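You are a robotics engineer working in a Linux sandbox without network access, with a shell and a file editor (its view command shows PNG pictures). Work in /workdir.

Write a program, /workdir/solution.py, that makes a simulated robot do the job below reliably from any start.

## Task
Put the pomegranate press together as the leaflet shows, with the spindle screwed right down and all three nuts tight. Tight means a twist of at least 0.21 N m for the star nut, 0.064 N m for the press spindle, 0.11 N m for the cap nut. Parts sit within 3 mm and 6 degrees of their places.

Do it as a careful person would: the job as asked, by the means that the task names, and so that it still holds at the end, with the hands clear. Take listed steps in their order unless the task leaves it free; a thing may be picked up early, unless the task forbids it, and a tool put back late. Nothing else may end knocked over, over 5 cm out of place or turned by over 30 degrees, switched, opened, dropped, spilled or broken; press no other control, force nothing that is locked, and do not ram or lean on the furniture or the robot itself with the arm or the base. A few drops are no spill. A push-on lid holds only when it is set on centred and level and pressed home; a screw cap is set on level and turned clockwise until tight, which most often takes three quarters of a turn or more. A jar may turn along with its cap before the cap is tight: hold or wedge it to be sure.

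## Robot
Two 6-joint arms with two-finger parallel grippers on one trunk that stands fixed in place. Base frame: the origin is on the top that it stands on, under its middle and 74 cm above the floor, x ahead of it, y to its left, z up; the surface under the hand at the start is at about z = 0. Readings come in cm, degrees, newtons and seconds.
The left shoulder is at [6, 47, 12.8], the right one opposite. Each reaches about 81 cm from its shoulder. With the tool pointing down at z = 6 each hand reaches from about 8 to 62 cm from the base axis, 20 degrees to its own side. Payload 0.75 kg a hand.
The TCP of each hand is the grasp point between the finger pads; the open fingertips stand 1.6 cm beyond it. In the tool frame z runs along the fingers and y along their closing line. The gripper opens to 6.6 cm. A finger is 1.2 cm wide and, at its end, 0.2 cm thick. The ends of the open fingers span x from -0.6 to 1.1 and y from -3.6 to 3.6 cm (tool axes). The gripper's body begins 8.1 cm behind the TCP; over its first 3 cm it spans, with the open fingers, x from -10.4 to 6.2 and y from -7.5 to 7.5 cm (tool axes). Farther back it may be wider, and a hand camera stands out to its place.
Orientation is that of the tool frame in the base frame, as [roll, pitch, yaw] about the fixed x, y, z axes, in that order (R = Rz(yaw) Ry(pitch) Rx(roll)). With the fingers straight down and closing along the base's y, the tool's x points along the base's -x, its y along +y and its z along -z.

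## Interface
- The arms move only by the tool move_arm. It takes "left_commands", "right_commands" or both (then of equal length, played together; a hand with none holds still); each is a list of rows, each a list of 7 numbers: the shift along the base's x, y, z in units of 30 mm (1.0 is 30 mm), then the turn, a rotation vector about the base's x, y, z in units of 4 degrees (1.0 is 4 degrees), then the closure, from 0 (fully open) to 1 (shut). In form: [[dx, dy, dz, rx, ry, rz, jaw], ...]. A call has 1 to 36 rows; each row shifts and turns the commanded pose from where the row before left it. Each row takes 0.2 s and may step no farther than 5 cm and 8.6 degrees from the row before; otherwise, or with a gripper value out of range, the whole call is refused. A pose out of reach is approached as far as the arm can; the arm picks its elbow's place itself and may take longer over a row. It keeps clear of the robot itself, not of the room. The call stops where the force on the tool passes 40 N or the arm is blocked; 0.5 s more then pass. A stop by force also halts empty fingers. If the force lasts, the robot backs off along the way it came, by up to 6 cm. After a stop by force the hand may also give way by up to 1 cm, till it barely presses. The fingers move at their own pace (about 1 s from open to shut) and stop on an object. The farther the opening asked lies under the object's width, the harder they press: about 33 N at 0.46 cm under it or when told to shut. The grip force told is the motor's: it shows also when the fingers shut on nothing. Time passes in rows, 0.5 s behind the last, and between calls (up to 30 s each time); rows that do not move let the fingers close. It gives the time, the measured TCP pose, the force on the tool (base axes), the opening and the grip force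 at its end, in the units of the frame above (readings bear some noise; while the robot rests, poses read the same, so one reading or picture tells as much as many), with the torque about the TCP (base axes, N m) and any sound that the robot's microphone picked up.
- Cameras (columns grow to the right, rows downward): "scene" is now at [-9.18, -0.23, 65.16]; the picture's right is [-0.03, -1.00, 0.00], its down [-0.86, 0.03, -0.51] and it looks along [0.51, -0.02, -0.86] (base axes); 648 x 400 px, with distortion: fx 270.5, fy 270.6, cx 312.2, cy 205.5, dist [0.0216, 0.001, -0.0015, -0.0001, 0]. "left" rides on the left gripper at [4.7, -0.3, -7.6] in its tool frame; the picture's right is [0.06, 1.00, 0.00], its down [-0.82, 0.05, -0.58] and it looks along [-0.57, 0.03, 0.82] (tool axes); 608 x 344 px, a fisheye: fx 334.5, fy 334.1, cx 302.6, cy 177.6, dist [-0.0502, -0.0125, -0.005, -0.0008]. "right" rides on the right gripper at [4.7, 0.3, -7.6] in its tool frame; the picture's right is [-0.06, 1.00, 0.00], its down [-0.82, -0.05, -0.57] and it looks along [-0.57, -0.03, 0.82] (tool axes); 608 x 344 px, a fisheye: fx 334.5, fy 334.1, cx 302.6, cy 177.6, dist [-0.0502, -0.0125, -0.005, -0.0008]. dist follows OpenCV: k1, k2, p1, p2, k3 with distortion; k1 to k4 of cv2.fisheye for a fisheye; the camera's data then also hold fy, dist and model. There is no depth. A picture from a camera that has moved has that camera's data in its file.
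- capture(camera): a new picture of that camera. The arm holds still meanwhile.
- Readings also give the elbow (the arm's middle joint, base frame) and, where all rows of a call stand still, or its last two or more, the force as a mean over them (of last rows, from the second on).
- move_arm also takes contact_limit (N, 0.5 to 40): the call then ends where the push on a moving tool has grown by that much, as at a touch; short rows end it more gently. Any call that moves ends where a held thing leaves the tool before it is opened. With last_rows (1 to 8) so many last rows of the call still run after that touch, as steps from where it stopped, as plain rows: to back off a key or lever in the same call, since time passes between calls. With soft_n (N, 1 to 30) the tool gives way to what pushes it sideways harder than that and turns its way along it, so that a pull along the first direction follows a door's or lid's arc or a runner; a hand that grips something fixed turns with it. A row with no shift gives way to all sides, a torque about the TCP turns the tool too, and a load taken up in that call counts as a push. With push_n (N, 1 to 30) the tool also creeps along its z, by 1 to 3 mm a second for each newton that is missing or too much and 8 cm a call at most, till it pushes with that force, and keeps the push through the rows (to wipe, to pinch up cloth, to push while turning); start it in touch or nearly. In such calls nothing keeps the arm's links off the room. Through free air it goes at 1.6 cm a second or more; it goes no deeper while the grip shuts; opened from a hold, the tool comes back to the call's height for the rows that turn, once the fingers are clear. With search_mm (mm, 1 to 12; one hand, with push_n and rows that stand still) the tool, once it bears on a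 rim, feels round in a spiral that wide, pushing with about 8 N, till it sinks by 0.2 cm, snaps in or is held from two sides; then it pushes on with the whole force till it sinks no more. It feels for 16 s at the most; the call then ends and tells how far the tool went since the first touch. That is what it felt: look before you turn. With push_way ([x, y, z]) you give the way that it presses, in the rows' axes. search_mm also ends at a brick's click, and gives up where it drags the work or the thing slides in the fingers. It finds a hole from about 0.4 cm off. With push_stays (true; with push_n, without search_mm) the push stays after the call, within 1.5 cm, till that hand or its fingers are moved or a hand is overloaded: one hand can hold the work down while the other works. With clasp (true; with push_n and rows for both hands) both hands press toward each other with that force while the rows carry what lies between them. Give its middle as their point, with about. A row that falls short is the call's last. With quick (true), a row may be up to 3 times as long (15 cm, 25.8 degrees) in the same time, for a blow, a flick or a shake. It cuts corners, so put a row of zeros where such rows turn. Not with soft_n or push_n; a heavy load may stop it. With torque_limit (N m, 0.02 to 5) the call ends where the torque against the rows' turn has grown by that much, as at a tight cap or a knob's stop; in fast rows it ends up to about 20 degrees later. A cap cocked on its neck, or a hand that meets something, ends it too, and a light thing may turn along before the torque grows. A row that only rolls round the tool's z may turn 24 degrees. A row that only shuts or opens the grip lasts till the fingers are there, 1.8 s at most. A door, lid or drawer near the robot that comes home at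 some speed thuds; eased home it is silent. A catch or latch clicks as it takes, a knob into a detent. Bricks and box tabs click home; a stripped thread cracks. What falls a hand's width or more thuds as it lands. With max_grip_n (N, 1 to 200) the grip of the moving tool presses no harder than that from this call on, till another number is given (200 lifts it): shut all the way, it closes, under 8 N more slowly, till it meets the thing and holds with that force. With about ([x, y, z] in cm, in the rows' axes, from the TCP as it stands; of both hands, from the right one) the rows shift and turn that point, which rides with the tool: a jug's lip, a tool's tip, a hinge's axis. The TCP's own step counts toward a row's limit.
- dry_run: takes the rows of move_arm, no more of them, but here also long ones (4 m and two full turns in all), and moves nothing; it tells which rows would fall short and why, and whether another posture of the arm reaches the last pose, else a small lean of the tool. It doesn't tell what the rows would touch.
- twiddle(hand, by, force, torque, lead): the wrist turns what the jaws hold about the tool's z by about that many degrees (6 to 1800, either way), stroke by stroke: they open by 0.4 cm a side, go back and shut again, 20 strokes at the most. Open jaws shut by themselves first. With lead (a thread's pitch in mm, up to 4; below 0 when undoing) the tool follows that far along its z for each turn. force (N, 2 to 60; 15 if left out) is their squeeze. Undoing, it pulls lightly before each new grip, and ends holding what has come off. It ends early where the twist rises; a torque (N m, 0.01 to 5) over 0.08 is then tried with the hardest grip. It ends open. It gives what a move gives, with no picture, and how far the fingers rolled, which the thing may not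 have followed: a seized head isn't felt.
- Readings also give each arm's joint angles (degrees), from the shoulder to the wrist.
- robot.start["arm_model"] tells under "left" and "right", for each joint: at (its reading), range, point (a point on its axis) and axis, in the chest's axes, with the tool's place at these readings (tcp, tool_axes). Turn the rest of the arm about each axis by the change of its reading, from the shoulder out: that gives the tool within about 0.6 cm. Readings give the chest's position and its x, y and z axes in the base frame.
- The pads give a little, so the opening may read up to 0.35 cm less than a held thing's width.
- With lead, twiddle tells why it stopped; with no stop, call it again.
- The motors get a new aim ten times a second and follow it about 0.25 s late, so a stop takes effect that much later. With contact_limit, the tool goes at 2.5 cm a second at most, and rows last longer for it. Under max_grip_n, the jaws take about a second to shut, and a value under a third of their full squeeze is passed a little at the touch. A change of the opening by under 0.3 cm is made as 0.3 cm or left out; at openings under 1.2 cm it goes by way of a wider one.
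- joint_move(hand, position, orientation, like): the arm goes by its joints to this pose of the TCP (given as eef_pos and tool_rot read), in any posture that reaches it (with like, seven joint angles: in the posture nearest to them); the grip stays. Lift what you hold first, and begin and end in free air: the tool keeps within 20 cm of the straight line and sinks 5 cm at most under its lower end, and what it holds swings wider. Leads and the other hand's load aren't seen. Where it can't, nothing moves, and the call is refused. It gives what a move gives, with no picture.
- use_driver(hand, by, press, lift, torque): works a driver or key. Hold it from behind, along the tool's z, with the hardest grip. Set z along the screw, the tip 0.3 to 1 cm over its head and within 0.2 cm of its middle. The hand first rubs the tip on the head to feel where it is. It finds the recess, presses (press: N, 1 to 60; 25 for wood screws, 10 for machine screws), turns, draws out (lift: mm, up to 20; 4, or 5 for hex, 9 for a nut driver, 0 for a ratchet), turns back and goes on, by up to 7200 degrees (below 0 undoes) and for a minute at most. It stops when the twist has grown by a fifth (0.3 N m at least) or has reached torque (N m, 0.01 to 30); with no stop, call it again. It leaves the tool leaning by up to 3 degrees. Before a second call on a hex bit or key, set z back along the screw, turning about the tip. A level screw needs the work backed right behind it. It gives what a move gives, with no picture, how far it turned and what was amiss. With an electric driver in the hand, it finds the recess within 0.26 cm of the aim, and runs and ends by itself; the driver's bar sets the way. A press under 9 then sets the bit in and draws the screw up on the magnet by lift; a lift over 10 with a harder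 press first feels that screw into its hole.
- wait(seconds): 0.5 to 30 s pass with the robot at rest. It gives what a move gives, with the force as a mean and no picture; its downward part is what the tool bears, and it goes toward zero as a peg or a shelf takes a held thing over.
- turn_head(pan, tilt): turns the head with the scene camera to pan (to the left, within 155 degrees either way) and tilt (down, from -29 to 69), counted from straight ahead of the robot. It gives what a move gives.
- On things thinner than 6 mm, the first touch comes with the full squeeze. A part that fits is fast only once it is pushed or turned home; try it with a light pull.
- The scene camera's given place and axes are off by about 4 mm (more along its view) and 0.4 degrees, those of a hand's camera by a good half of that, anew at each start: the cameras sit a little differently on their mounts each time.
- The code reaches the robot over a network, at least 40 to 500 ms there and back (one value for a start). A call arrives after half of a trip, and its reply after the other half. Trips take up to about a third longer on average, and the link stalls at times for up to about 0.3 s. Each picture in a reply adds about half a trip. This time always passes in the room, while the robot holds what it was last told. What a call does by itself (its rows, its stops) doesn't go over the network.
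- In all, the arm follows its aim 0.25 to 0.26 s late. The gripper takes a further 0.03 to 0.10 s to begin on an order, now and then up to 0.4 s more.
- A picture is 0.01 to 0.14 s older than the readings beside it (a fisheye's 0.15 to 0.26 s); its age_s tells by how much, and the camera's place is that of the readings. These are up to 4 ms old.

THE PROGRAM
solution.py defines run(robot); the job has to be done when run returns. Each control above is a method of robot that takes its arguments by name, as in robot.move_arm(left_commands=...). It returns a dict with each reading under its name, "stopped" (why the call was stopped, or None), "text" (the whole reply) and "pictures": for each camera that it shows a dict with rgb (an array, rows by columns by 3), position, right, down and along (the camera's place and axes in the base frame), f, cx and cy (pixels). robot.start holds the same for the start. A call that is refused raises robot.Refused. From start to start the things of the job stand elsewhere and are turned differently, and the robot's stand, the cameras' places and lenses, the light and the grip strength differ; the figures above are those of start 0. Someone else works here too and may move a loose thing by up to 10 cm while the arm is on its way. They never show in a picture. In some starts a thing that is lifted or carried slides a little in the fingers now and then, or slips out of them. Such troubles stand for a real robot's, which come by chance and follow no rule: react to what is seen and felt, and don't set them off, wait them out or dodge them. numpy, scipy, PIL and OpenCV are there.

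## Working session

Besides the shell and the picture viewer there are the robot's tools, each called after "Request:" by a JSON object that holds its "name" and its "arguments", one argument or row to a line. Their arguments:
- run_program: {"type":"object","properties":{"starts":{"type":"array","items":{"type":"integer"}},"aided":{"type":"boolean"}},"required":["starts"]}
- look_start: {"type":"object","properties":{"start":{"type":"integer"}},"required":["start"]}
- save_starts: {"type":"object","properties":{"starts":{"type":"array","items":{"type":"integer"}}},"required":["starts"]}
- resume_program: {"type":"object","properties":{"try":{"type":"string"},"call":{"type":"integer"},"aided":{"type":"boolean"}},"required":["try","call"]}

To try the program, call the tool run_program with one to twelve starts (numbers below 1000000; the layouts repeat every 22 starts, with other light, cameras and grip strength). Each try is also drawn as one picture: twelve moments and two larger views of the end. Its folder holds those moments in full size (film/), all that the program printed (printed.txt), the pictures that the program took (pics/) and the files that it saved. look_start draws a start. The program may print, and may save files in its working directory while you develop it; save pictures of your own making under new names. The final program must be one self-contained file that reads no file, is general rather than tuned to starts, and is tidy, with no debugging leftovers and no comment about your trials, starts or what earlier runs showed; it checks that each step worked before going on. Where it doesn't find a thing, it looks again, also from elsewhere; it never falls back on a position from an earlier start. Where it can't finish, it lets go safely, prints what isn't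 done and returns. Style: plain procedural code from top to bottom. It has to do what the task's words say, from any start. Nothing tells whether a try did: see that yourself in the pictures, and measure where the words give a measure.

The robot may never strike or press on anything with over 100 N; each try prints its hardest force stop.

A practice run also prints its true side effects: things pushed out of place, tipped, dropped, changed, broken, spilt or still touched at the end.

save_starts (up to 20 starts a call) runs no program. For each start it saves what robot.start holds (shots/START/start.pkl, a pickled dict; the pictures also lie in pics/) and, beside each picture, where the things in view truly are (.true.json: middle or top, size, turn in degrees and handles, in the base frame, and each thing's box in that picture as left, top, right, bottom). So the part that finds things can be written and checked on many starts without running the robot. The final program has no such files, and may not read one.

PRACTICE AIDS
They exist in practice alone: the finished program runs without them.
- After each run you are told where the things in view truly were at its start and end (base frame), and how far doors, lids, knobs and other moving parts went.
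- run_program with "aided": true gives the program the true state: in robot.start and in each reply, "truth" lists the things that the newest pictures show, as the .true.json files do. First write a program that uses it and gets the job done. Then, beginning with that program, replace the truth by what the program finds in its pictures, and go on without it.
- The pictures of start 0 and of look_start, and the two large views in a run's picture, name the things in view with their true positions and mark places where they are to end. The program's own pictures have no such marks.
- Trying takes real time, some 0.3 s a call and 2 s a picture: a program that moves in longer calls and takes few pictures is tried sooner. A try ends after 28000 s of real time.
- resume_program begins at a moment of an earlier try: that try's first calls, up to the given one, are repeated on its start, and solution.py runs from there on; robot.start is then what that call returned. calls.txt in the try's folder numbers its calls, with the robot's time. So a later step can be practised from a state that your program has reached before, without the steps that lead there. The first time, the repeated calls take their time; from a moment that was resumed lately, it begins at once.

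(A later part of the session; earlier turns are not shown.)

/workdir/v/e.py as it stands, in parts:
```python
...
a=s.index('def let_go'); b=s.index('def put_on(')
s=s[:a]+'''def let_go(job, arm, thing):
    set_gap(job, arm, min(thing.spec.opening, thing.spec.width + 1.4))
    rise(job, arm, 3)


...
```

```bash
cd /workdir && cat src/d_fit.py src/e_parts.py
```

```text
from b_solid import *
# ---------------------------------------------------------------- fitting shapes to pictures

GAMMA = 2.2
FOCUS_RANGE = 5.5


def frame(T, sigma=(0, 0, 0, 0, 0, 0), parent=None, shape=None):
    """A rigid frame on its parent. A fit may move it by about sigma (cm and degrees, in its own axes)."""
    return Record(T=T.copy(), prior=T.copy(), sigma=np.array(sigma, float), parent=parent, shape=shape,
                  covariance=None)


def world(f):
    return f.T if f.parent is None else world(f.parent) @ f.T


def chain(f):
    return [] if f is None else [f] + chain(f.parent)


def make_view(picture, camera):
    """A picture prepared for edge search, taken from the frame camera."""
    rgb = picture["rgb"].astype(np.float32)
    light = cv2.GaussianBlur((rgb + 6) ** GAMMA, (0, 0), 0.7)
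    return Record(lens=lens_of(picture), rgb=rgb, light=light, camera=camera, mask=None, focus=None)


def pixels_of(view, points):
    return project(view.lens, apply(inv(world(view.camera)), points))


def unhidden(view, points, solids, slack=0.07):
    eye = world(view.camera)[:3, 3]
    rays = points - eye
    free = np.ones(len(points), bool)
    limit = 1 - slack / norm(rays)
    for solid in solids:
        back = inv(world(solid))
        free &= first_hit(solid.shape, apply(back, eye), rays @ back[:3, :3].T) > limit
    return free


def visible_edges(view, body, solids):
    """The edges of a body that this view shows: own points, pixels and normals in the picture.

    Where the view has a focus, edges count the less the farther they are from it."""
    T = world(body)
    points, tangents = edges_seen_from(body.shape, apply(inv(T), world(view.camera)[:3, 3]))
    placed = apply(T, points)
    pixels = pixels_of(view, placed)
    along = pixels_of(view, placed + 0.01 * tangents @ T[:3, :3].T) - pixels
    scale = view.lens.f[0] / norm(placed - world(view.camera)[:3, 3])
    keep = in_picture(view.lens, pixels) & (norm(along) > 0.0015 * scale)
    if view.mask is not None:
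        keep &= sample(view.mask, pixels) < 0.05
    if view.focus is not None:
        keep &= (np.arange(len(points)) * 0.618 % 1) * norm(placed - view.focus) ** 2 < FOCUS_RANGE ** 2
    index = np.flatnonzero(keep)
    index = index[unhidden(view, placed[index], solids)]
    return Record(view=view, body=body, index=index, points=points[index], pixels=pixels[index],
                  normals=unit(along[index])[:, ::-1] * (1, -1))


def edge_profiles(edges, reach):
    """Strength of the change in colour across each edge, at half-pixel steps along its normal."""
    steps = np.arange(-reach - 1, reach + 1.01, 0.5)
    n = edges.normals[:, None, None]
    grid = (edges.pixels[:, None, None] + n * steps[:, None, None]
            + n[..., ::-1] * (1, -1) * np.array([-1.2, 0, 1.2])[:, None])
    light = sample(edges.view.light, grid).mean(2)
    level = cv2.GaussianBlur(light, (41, 1), 7)[:, 1:-2] if reach > 4 else light.mean(1, keepdims=True)
    strength = norm((light[:, 3:] - light[:, :-3]) * level ** (0.5 / GAMMA - 1)) * 3.3 / GAMMA
    if edges.view.mask is not None:
        strength *= sample(edges.view.mask, grid[:, 1:-2, 1]) < 0.3
    return steps[:-3] + 0.75, strength


def find_edges(edges, reach):
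    """Keeps the three best places along each normal where the picture has an edge."""
    steps, s = edge_profiles(edges, reach)
    left, mid, right = s[:, :-2], s[:, 1:-1], s[:, 2:]
    peaks = np.where((mid > left) & (mid >= right), mid, 0)
    order = np.argsort(-peaks * np.exp(-0.5 * (steps[1:-1] / reach) ** 2), axis=1)[:, :3]
    offset = steps[1:-1] + 0.25 * (right - left) / np.maximum(2 * mid - left - right, 1e-3)
    edges.offsets = np.take_along_axis(offset, order, 1)
    strength = np.take_along_axis(peaks, order, 1)
    edges.trust = np.clip((strength - 1.5) / (strength + 7.0), 0, 1)


def edge_errors(edges, tolerance):
    """Distance of each model edge from the picture's edges (pixels), its weight and its gradient."""
    placed = apply(world(edges.body), edges.points)
    probes = pixels_of(edges.view, placed + 0.01 * np.r_[np.zeros((1, 3)), np.eye(3)][:, None])
    across = ((probes - edges.pixels) * edges.normals).sum(-1)
    errors = across[0][:, None] - edges.offsets
    weights = edges.trust / (1 + (errors / tolerance) ** 2) ** 2
    best = weights.argmax(1)[:, None]
    return (placed, np.take_along_axis(errors, best, 1)[:, 0], np.take_along_axis(weights, best, 1)[:, 0],
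            (across[1:] - across[0]).T / 0.01)


def edge_jacobian(edges, placed, gradient, free):
    J = np.zeros((len(placed), 6 * len(free)))
    for k, f in enumerate(free):
        sign = any(f is g for g in chain(edges.body)) - any(f is g for g in chain(edges.view.camera))
        if sign:
            T = world(f)
            J[:, 6 * k:6 * k + 3] = sign * gradient @ T[:3, :3]
            J[:, 6 * k + 3:6 * k + 6] = sign * np.radians(np.cross(placed - T[:3, 3], gradient) @ T[:3, :3])
    return J


def fit(sights, reaches=(8, 4, 2.5, 2)):
    """Moves the free frames until the bodies' edges lie on the pictures' edges.

    sights is a list of (view, bodies to match, other solids that may hide them).
    """
    free = []
    for view, bodies, _ in sights:
        for f in chain(view.camera) + [g for body in bodies for g in chain(body)]:
            if f.sigma.any() and not any(f is g for g in free):
                free.append(f)
    sigma = np.maximum(np.concatenate([f.sigma for f in free]), 1e-5)
    for reach in reaches:
        found = [visible_edges(view, body, bodies + others) for view, bodies, others in sights for body in bodies]
        found = [edges for edges in found if len(edges.index)]
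        for edges in found:
            find_edges(edges, reach)
        for tolerance in reach * np.array([0.7, 0.5, 0.4]):
            H = np.diag(sigma ** -2.0)
            pull = H @ np.concatenate([as_six(inv(f.prior) @ f.T) for f in free])
            for edges in found:
                placed, errors, weights, gradient = edge_errors(edges, tolerance)
                J = edge_jacobian(edges, placed, gradient, free)
                weighted = J.T * weights / tolerance ** 2
                H += weighted @ J
                pull += weighted @ errors
            for f, step in zip(free, np.linalg.solve(H, -pull).reshape(-1, 6)):
                f.T = f.T @ from_six(step)
    covariance = np.linalg.inv(H)
    for k, f in enumerate(free):
        f.covariance = covariance[6 * k:6 * k + 6, 6 * k:6 * k + 6]


def agreement(view, bodies, solids):
    """How well the bodies' visible edges lie on edges of the picture, from 0 to 1."""
    weights = [np.zeros(3)]
    for body in bodies:
        edges = visible_edges(view, body, bodies + solids)
        if len(edges.index):
            find_edges(edges, 2)
            weights.append(edge_errors(edges, 1.5)[2])
    return float(np.concatenate(weights).mean())
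from b_solid import *
# ---------------------------------------------------------------- the parts of the press (cm, each standing on z = 0)

RODS, ROD_TOP, THREAD_END = (-6.8, 6.8), 19.0, 17.3
CUP_RING = (0.0, -8.4)
PEGS, RIDGES, BOARD = (-10.5, -5.5), (5.3, 9.9), 0.78
RACK_PLACES = {"tube": [(x, 0, 0.8) for x in PEGS], "washer": [(x, 0, 1.57) for x in RIDGES], "spindle": [(0, 0, 0.8)]}
LEAFLET = np.array([15.2, 21.25, 26.3])


def rounded(corners, radius, bend=4, between=10):
    corners = np.array(corners, float)
    arcs = []
    for before, corner, after in zip(np.roll(corners, 1, 0), corners, np.roll(corners, -1, 0)):
        u, v = unit(before - corner), unit(after - corner)
        half = np.arccos(u @ v) / 2
        centre = corner + unit(u + v) * radius / np.sin(half)
        ends = corner + np.array([u, v]) * radius / np.tan(half) - centre
        arcs.append(centre + unit(np.linspace(*ends, bend)) * radius)
    return np.vstack([np.r_[a, np.linspace(a[-1], b[0], between + 2)[1:-1]] for a, b in zip(arcs, arcs[1:] + arcs[:1])])


def lobed(inner, outer, lobes, count):
    wave = (1 - np.cos(lobes * np.arange(count) * 2 * np.pi / count)) / 2
    return circle(inner + (outer - inner) * wave, count)


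def turned(profile, rings, sides=()):
    """A round part from its profile, its sharp rims (radius, z, points) and its walls (r0, z0, r1, z1, points)."""
    shape = new_shape()
    add_lathe(shape, profile)
    for radius, z, count in rings:
        add_ring(shape, radius, z, count=count)
    for *wall, count in sides:
        add_side(shape, *wall, count=count)
    shape.posts = [(0, 0, max(r for r, _ in profile), max(z for _, z in profile))]
    return shape


def base_shape():
    shape = turned([(3.4, 1.4), (2.5, 2.2), (2.5, 5.2), (3.2, 6.1), (3.2, 6.2), (0, 6.2)], [(3.2, 6.2, 48)])
    outline = rounded([(8.96, 5.1), (-8.96, 5.1), (-8.96, -3.98), (-3.58, -11.91), (3.58, -11.91), (8.96, -3.98)], 2.0)
    add_hull(shape, [(*xy, z) for xy in outline * 0.985 for z in (0, 1.28)])
    add_loop(shape, outline, 1.345)
    add_ring(shape, 2.6, 1.7, CUP_RING)
    shape.posts += [(0, -7.5, 5, 1.7)] + [(x, y, 5, 1.4) for x in (-4.6, 4.6) for y in (-3, 1.2)]
    for x in RODS:
        add_lathe(shape, [(1.3, 1.4), (1, 2.4), (1, 6.2), (0.39, 6.2), (0.39, 18.8), (0.27, ROD_TOP), (0, ROD_TOP)], (x, 0))
        add_ring(shape, 1, 6.21, (x, 0), 20)
        add_ring(shape, 0.27, ROD_TOP, (x, 0), 10)
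        add_side(shape, 1, 2.7, 1, 6, (x, 0), 6)
        add_side(shape, 0.395, 6.5, 0.395, 17.2, (x, 0), 24)
        add_side(shape, 0.4, 17.5, 0.4, 18.7, (x, 0), 6)
        shape.posts += [(x, 0, 1, 6.2), (x, 0, 0.4, ROD_TOP)]
    return shape


def pan_shape():
    shape = turned([(0, 0), (4.68, 0), (4.68, 1.6), (4.44, 1.6), (4.42, 0.42), (0.28, 0.42), (0.28, 1.25), (0, 1.25)],
                   [(4.68, 1.6, 64), (4.44, 1.6, 64), (4.32, 0.42, 48), (4.68, 0, 48), (0.18, 1.28, 8)],
                   [(4.68, 0, 4.68, 1.6, 4), (0.28, 0.42, 0.28, 1.1, 3)])
    for x in RODS:
        side = np.sign(x)
        add_block(shape, (4.55 * side, 8.2 * side), (-1.28, 1.28), (0, 0.42), (10, 8))
        add_ring(shape, 0.47, 0.42, (x, 0), 20)
        add_block(shape, (0.53 * side, 0.74 * side), (-4.7, -7.75), (0, 1.16), (0, 10))
        shape.posts.append((x, 0, 1.7, 0.45))
    shape.posts += [(0, -5.5, 1, 1.2), (0, -7, 1, 1.2)]
    return shape


def bar_shape():
    shape = new_shape()
    add_block(shape, (-8.2, 8.2), (-1.6, 1.6), (0, 1.8), (60, 14), foot=True)
    for x, radius in ((RODS[0], 0.475), (0, 0.68), (RODS[1], 0.475)):
        add_ring(shape, radius, 1.8, (x, 0), 24)
    shape.posts = [(x, 0, 1.8, 1.8) for x in np.linspace(-6.8, 6.8, 9)]
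    return shape


def rack_shape():
    shape = turned([(1.29, 0.8), (1.29, 3), (0.62, 3), (0.62, 0.8)], [(1.29, 3, 32), (0.62, 3, 20), (1.29, 0.8, 24)],
                   [(1.29, 0.8, 1.29, 3, 5)])
    add_block(shape, (-12.48, 11.48), (-2.99, 2.99), (0, BOARD), (36, 10), foot=True)
    for x in RIDGES:
        add_block(shape, (x - 0.36, x + 0.36), (-2.48, 2.48), (BOARD, 1.57), (2, 10))
        shape.posts += [(x, y, 0.4, 1.6) for y in np.linspace(-2.2, 2.2, 7)]
    shape.posts += [(x, 0, 0.5, 3.6) for x in PEGS]
    shape.posts += [(x, y, 1.55, BOARD) for x in np.linspace(-11, 10, 12) for y in (-1.5, 1.5)]
    return shape


def star_shape():
    shape = turned([(0.89, 0), (0.89, 0.7), (1.27, 0.7), (1.27, 1.59), (1.0, 1.72), (0, 1.8)], [(0.89, 0, 20)])
    for z in (0.7, 1.59):
        add_loop(shape, lobed(1.3, 1.6, 6, 48), z)
    for angle in (30, 90, 150):
        add_hull(shape, apply(spin(angle), box((-1.52, 1.52), (-0.2, 0.2), (0.7, 1.57))))
    shape.posts = [(0, 0, 1.6, 1.8)]
    return shape


def square_edges(shape, half, z, count):
    corners = [(half, half, z), (-half, half, z), (-half, -half, z), (half, -half, z)]
    for a, b in zip(corners, corners[1:] + corners[:1]):
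        add_line(shape, a, b, count)


def grip_shape():
    shape = turned([(2.6, 0), (2.69, 0.16), (2.69, 0.96), (2.56, 1.2), (0, 1.2)], [])
    for z in (0.16, 0.96):
        add_loop(shape, lobed(2.88, 2.715, 12, 96), z)
    square_edges(shape, 0.4, 1.2, 8)
    shape.posts = [(0, 0, 2.88, 1.2)]
    return shape


def spindle_shape():
    collar = [(1.2, 3.86), (1.31, 3.96), (1.31, 5.93), (1.2, 6.03)]
    shape = turned([(0, 0), (0.33, 0), (0.56, 0.7), (0.56, 3.86), *collar, (0.29, 6.03), (0.29, 8.1), (0, 8.2)],
                   [(0.33, 0, 10), *[(*rim, 32) for rim in collar], (0.2, 8.18, 14)],
                   [(0.33, 0, 0.52, 0.7, 3), (0.585, 0.8, 0.585, 3.8, 10), (1.31, 4, 1.31, 5.9, 8), (0.29, 7.3, 0.29, 8, 5)])
    add_hull(shape, box((-0.38, 0.38), (-0.38, 0.38), (6, 7.16)))
    for z in (6.03, 7.17):
        square_edges(shape, 0.39, z, 3)
    for x, y, _ in box((-0.39, 0.39), (-0.39, 0.39), (0,)):
        add_line(shape, (x, y, 6), (x, y, 7.2), 5)
    shape.posts = [(0, 0, 1.3, 6), (0, 0, 0.5, 8.2)]
    return shape


def leaflet_shape():
    """The leaflet leans back from its lower edge."""
    shape = new_shape()
    corners = [(0, -LEAFLET[1], 0), (0, LEAFLET[1], 0), LEAFLET, LEAFLET * (1, -1, 1)]
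    add_hull(shape, corners + [LEAFLET * (1, 1, 0), LEAFLET * (1, -1, 0)])
    for a, b in zip(corners, corners[1:] + corners[:1]):
        add_line(shape, a, b, 25)
    shape.posts = [(x, y, 3, 0.5) for x in (3, 8, 13) for y in np.linspace(-18.5, 18.5, 11)]
    return shape


SHAPES = {
    "leaflet": leaflet_shape(),
    "base": base_shape(),
    "rack": rack_shape(),
    "cup": turned([(0, 0), (2.39, 0), (2.39, 4), (2.13, 4), (2.08, 0.38), (0, 0.38)],
                  [(2.39, 4, 48), (2.13, 4, 48), (2.39, 0.05, 48), (2.03, 0.38, 32)], [(2.39, 0.3, 2.39, 3.7, 8)]),
    "catcher": turned([(0, 0), (1.7, 0), (1.9, 1.8), (2.71, 1.8), (2.71, 2), (1.82, 2), (1.52, 0.28), (0, 0.28)],
                      [(2.71, 2, 48), (1.82, 2, 48), (1.52, 0.28, 32)]),
    "pan": pan_shape(),
    "disc": turned([(0, 0), (2.72, 0), (2.72, 1.0), (2.6, 1.2), (0, 1.2)], [(2.72, 1.1, 64), (0.31, 1.2, 20), (2.7, 0, 32)]),
    "basket": turned([(3.095, 0), (3.095, 5.5), (2.865, 5.5), (2.865, 0)],
                     [(3.095, 5.5, 64), (2.865, 5.5, 64), (3.095, 0, 48), (2.865, 0, 48)], [(3.095, 0.3, 3.095, 5.2, 12)]),
    "plunger": turned([(0, 0), (2.72, 0), (2.72, 0.45), (0.8, 0.45), (0.8, 5.7), (0.72, 5.8), (0, 5.8)],
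                      [(2.72, 0, 48), (2.72, 0.45, 48), (0.72, 5.8, 32)], [(0.8, 0.45, 0.8, 5.7, 12)]),
    "tube": turned([(0.8, 0), (0.8, 9.1), (0.47, 9.1)], [(0.8, 9.1, 28), (0.47, 9.1, 18), (0.8, 0, 20)],
                   [(0.8, 0, 0.8, 9.1, 20)]),
    "bar": bar_shape(),
    "washer": turned([(0.44, 0), (0.8, 0), (0.8, 0.18), (0.44, 0.18)], [(0.8, 0.18, 28), (0.44, 0.18, 18), (0.8, 0, 28)]),
    "star": star_shape(),
    "spindle": spindle_shape(),
    "grip": grip_shape(),
    "cap": turned([(1.1, 0), (1.1, 1.3), (0.6, 1.65), (0, 1.8)], [(1.1, 0, 32), (1.1, 1.3, 32)], [(1.1, 0, 1.1, 1.3, 4)]),
}
ROUND = ("cup", "catcher", "disc", "basket", "plunger", "tube", "washer", "cap")
SHAPES["plunger"].posts = [(0, 0, 2.75, 0.5), (0, 0, 0.8, 5.8)]
PLUNGER_TOP = turned([(0.72, 5.8), (0, 5.8)], [(0.72, 5.8, 48)])
```

```bash
cd /workdir && for f in src/[a-m]_*.py; do awk -v f=$f 'length>120 && !/#DBG/ {print f":"NR":"length": "$0}' $f; done; python - <<'EOF'
import ast,collections,re
s=open('/workdir/solution.py').read(); t=ast.parse(s)
defs=[n.name for n in t.body if isinstance(n,(ast.FunctionDef,ast.ClassDef))]
for n in t.body:
    if isinstance(n,ast.Assign):
        for g in n.targets:
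            defs+=[x.id for x in ast.walk(g) if isinstance(x,ast.Name) and isinstance(x.ctx,ast.Store)]
use=collections.Counter(x.id for x in ast.walk(t) if isinstance(x,ast.Name) and isinstance(x.ctx,ast.Load))
print('unused',[d for d in defs if not use[d]], 'dups',[d for d,c in collections.Counter(defs).items() if c>1])
for f in ast.walk(t):
    if isinstance(f,ast.FunctionDef):
        st={x.id for x in ast.walk(f) if isinstance(x,ast.Name) and isinstance(x.ctx,ast.Store)}|{a.arg for a in f.args.args}
        ld={x.id for x in ast.walk(f) if isinstance(x,ast.Name) and isinstance(x.ctx,ast.Load)}
        if st-ld-{'_'}: print(f.name,st-ld-{'_'})
import builtins
allst={x.id for x in ast.walk(t) if isinstance(x,ast.Name) and isinstance(x.ctx,ast.Store)}|set(defs)|{a.arg for x in ast.walk(t) if isinstance(x,ast.arguments) for a in x.args+([x.vararg] if x.vararg else [])+([x.kwarg] if x.kwarg else [])}|{x.name for x in ast.walk(t) if isinstance(x,ast.FunctionDef)}
print('undefined',[u for u in use if u not in allst and not hasattr(builtins,u)])
# default params never passed
calls=collections.defaultdict(list)
for x in ast.walk(t):
    if isinstance(x,ast.Call) and isinstance(x.func,ast.Name): calls[x.func.id].append(x)
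for f in t.body:
    if isinstance(f,ast.FunctionDef) and f.args.defaults:
        names=[a.arg for a in f.args.args]; k0=len(names)-len(f.args.defaults)
        for k in range(k0,len(names)):
            if not any(len(c.args)>k or any(isinstance(a,ast.Starred) for a in c.args) or any(w.arg==names[k] for w in c.keywords) for c in calls[f.name]): print('never passed',f.name,names[k])
EOF
```

```text
src/c_arm.py:66:122:     return pose(reply[side + "_eef_pos"], Rotation.from_euler("xyz", reply[side + "_tool_rot"], degrees=True).as_matrix())
src/e_parts.py:48:124:         add_lathe(shape, [(1.3, 1.4), (1, 2.4), (1, 6.2), (0.39, 6.2), (0.39, 18.8), (0.27, ROD_TOP), (0, ROD_TOP)], (x, 0))
src/e_parts.py:122:125:                    [(0.33, 0, 0.52, 0.7, 3), (0.585, 0.8, 0.585, 3.8, 10), (1.31, 4, 1.31, 5.9, 8), (0.29, 7.3, 0.29, 8, 5)])
src/e_parts.py:152:125:     "disc": turned([(0, 0), (2.72, 0), (2.72, 1.0), (2.6, 1.2), (0, 1.2)], [(2.72, 1.1, 64), (0.31, 1.2, 20), (2.7, 0, 32)]),
src/e_parts.py:154:123:                      [(3.095, 5.5, 64), (2.865, 5.5, 64), (3.095, 0, 48), (2.865, 0, 48)], [(3.095, 0.3, 3.095, 5.2, 12)]),
src/e_parts.py:160:122:     "washer": turned([(0.44, 0), (0.8, 0), (0.8, 0.18), (0.44, 0.18)], [(0.8, 0.18, 28), (0.44, 0.18, 18), (0.8, 0, 28)]),
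src/e_parts.py:164:122:     "cap": turned([(1.1, 0), (1.1, 1.3), (0.6, 1.65), (0, 1.8)], [(1.1, 0, 32), (1.1, 1.3, 32)], [(1.1, 0, 1.1, 1.3, 4)]),
src/f_room.py:37:124:     return balls(np.r_[apply(upper, np.outer([12, 18, 24, 30.6], UP)), apply(fore, np.outer([6, 12, 18, 24, 30], UP))], 3.6)
src/f_room.py:73:126:     return Record(posts=np.array(posts + job.clutter), leaflet=job.things["leaflet"], wall=job.wall, hand=hand, side=arm.side,
src/f_room.py:74:127:                   other=np.r_[link_balls(other.side, other.q), balls(apply(hand_pose(other), np.outer([-2, -9, -16], UP)), 8)])
src/g_move.py:16:122:     return Record(side=side, q=inverse(side, T, np.inf), aim=T, aim_known=False, jaw=0.0, gap=start[side + "_finger_gap"],
src/g_move.py:127:125:         arm.play = np.clip(arm.play - surprise * ways[-1] * (0.05 + 0.15 * BEARS_WEIGHT), 0.4 * JOINT_PLAY, 2.5 * JOINT_PLAY)
src/h_look.py:11:125:     for a, b, count in (((1.0, -0.009, 1.699), (-0.133, -0.02, 1.686), 6), ((-0.133, -0.02, 1.686), (-2.572, 0.661, -5), 24),
src/h_look.py:12:122:                         ((0.881, 0.323, 1.5), (1.682, 2.027, -2.5), 20), ((2.559, 1.6, -4.332), (2.559, 2.2, -4.332), 4)):
src/h_look.py:46:136:         if within_limits(motor_angles(arm, T), 2) and tilt_of(T @ arm.mount) > 115 and clearance(room, T, 2) > 2 and plan(arm, room, T):
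src/h_look.py:59:122:         sights.append((view, [frame(pose((0, sign * arm.gap / 2, 0)), shape=finger_shape(sign)) for sign in (-1, 1)], []))
src/h_look.py:87:123:         edges = Record(**{key: np.concatenate([getattr(e, key) for e in found]) for key in ("index", "pixels", "normals")})
src/h_look.py:95:124:             ray = camera[:3, :3] @ pixel_rays(view.lens, pixels_of(view, middle) + (columns[k] - reach, rows[k] - reach))[0]
src/h_look.py:116:123:     """Joint offsets and gains, and a place of the mark near its first, that explain the sightings. Gives their misfits."""
src/h_look.py:134:126:     poses = [looking_at(arm, centre, distance, toward + azimuth, lean, bank) for distance in ((26, 32) if large else (21, 26))
src/h_look.py:152:123:         carried = [frame(thing.T, parent=seen, shape=thing.shape) for thing in job.things.values() if thing.parent is mark]
src/i_find.py:65:132:             drift = cv2.GaussianBlur(view.tints[::4, ::4] * bare, (0, 0), 6) / (cv2.GaussianBlur(bare, (0, 0), 6)[..., None] + 0.05)
src/i_find.py:159:123:     """Matches and poses for a part that has fallen, the best first. It may lie on something, lean on it or have tipped."""
src/i_find.py:211:131:     coloured = sample(likeness(view, LOOKS[kind].low, LOOKS[kind].high), grid)[seen].sum() / max(seen.sum(), 0.5 * inside.sum(), 1)
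src/i_find.py:223:127:     return max([top for other in others for px, py, radius, top in posts_of(other) if np.hypot(x - px, y - py) < radius] + [0])
src/i_find.py:240:121: BESIDE_FLUTES = round_axis(1.3, (-1.35, 1.35), (-0.75, -0.55, 0.55, 0.75)) + round_axis(1.75, (-0.6, 0.5), (-1.57, 1.57))
src/i_find.py:250:127:         view.grain = np.dstack([cv2.GaussianBlur(np.dstack([gx * gx, gx * gy, gy * gy]), (0, 0), 1.3), likeness(view, *SHINY)])
src/i_find.py:270:127:         return ((stripes if fluted else 0.6 * stripes + 0.4 * grey) * seen).sum(1) / np.maximum(seen.sum(1), 0.7 * len(probes))
src/i_find.py:286:121:         scores = np.concatenate([spindle_scores(view, some) for some in np.array_split(places, len(places) // 8000 + 1)])
src/i_find.py:425:122:     """Looks straight down on the lying spindle, and on the rack if that is beside it. Faint finds count if they agree."""
src/j_take.py:36:125:     "loose washer": part(1.6, (0.45, 0, 1.3), [(0, 0, 0.55, 0)], on_rods(17.5), ROD_TOP, opening=1.2, leans=(0,), slack=0.6),
src/j_take.py:144:122:     """A washer that has slid off its rib fits the picture clearly better lower down, on the rack's board or the table."""
src/j_take.py:172:123:     bring_camera(job, arm, middle_of(thing.shape, thing.T), 13 + 0.5 * size, T @ nod(max(0, 125 - tilt_of(T @ arm.mount))))
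src/k_put.py:53:121:     view.focus = None if thing is None or is_keyed(thing) else apply(thing.holder.T, (*thing.seat[:2], thing.spec.entry))
src/k_put.py:60:126:     tries = [(radius, (0,), 0.5, 1)] if radius < 0.3 else [(radius, range(-6, 7, 3), 3, 1), (3.0, range(-18, 19, 3), 6, 0.85)]
src/k_put.py:63:133:         parts = [frame(part.T, (*[0.12 if part.kind in WITH_PLAY else 0.05] * 2, 0.05, 0, 0, 0.5 * is_keyed(part)), base, part.shape)
src/k_put.py:99:124:     """Takes the held part down to a height over its place, swinging it round where it catches. False if it stays caught."""
src/k_put.py:131:124:             moved = [frame(shifted(world(body), -shift), shape=body.shape) for body in bodies if body.kind not in WITH_PLAY]
src/k_put.py:326:122:     """Makes sure, if need be from several sides, that the part is on its seat. If it is not, it counts as loose again."""
src/k_put.py:365:122:     """Puts the open fingers round a screwed part, with the wrist's axis on the part's. Gives its height over its seat."""
src/l_move.py:27:122:     strain = lambda T: max(abs(norm((T[:3, 3] - SHOULDER[arm.side])[:2]) - 36) - 3 * (arm.side == "left") for arm in arms)
src/l_move.py:106:124:     """The opening for a hold that slides the base, and such holds for each rod. The bar, once it is on, counts as rod 0."""
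src/l_move.py:109:129:         return 3.2, {rod: [grasp_pose(PARTS["tube"], (rod, 0, z, azimuth), lean) for (z, lean), azimuth in ways] for rod in RODS}
src/l_move.py:133:124:             if score > 0 and ease(arm, far, [shifted(T, pull)]) > 0 and clearance(room, inv(move) @ shifted(T, pull)) > 0.3:
unused ['run'] dups []
measure_held {'job'}
table_places {'gap'}
undefined ['np', 'Record', 'binary_fill_holes', 'cv2', 'itertools', 'least_squares', 'maximum_filter', 'linear_sum_assignment', 'Rotation', 'refusal', 'ConvexHull', 'trouble']
never passed wrap period
never passed unhidden slack
never passed rounded bend
never passed rounded between
never passed roll rate
never passed approach ignore
```

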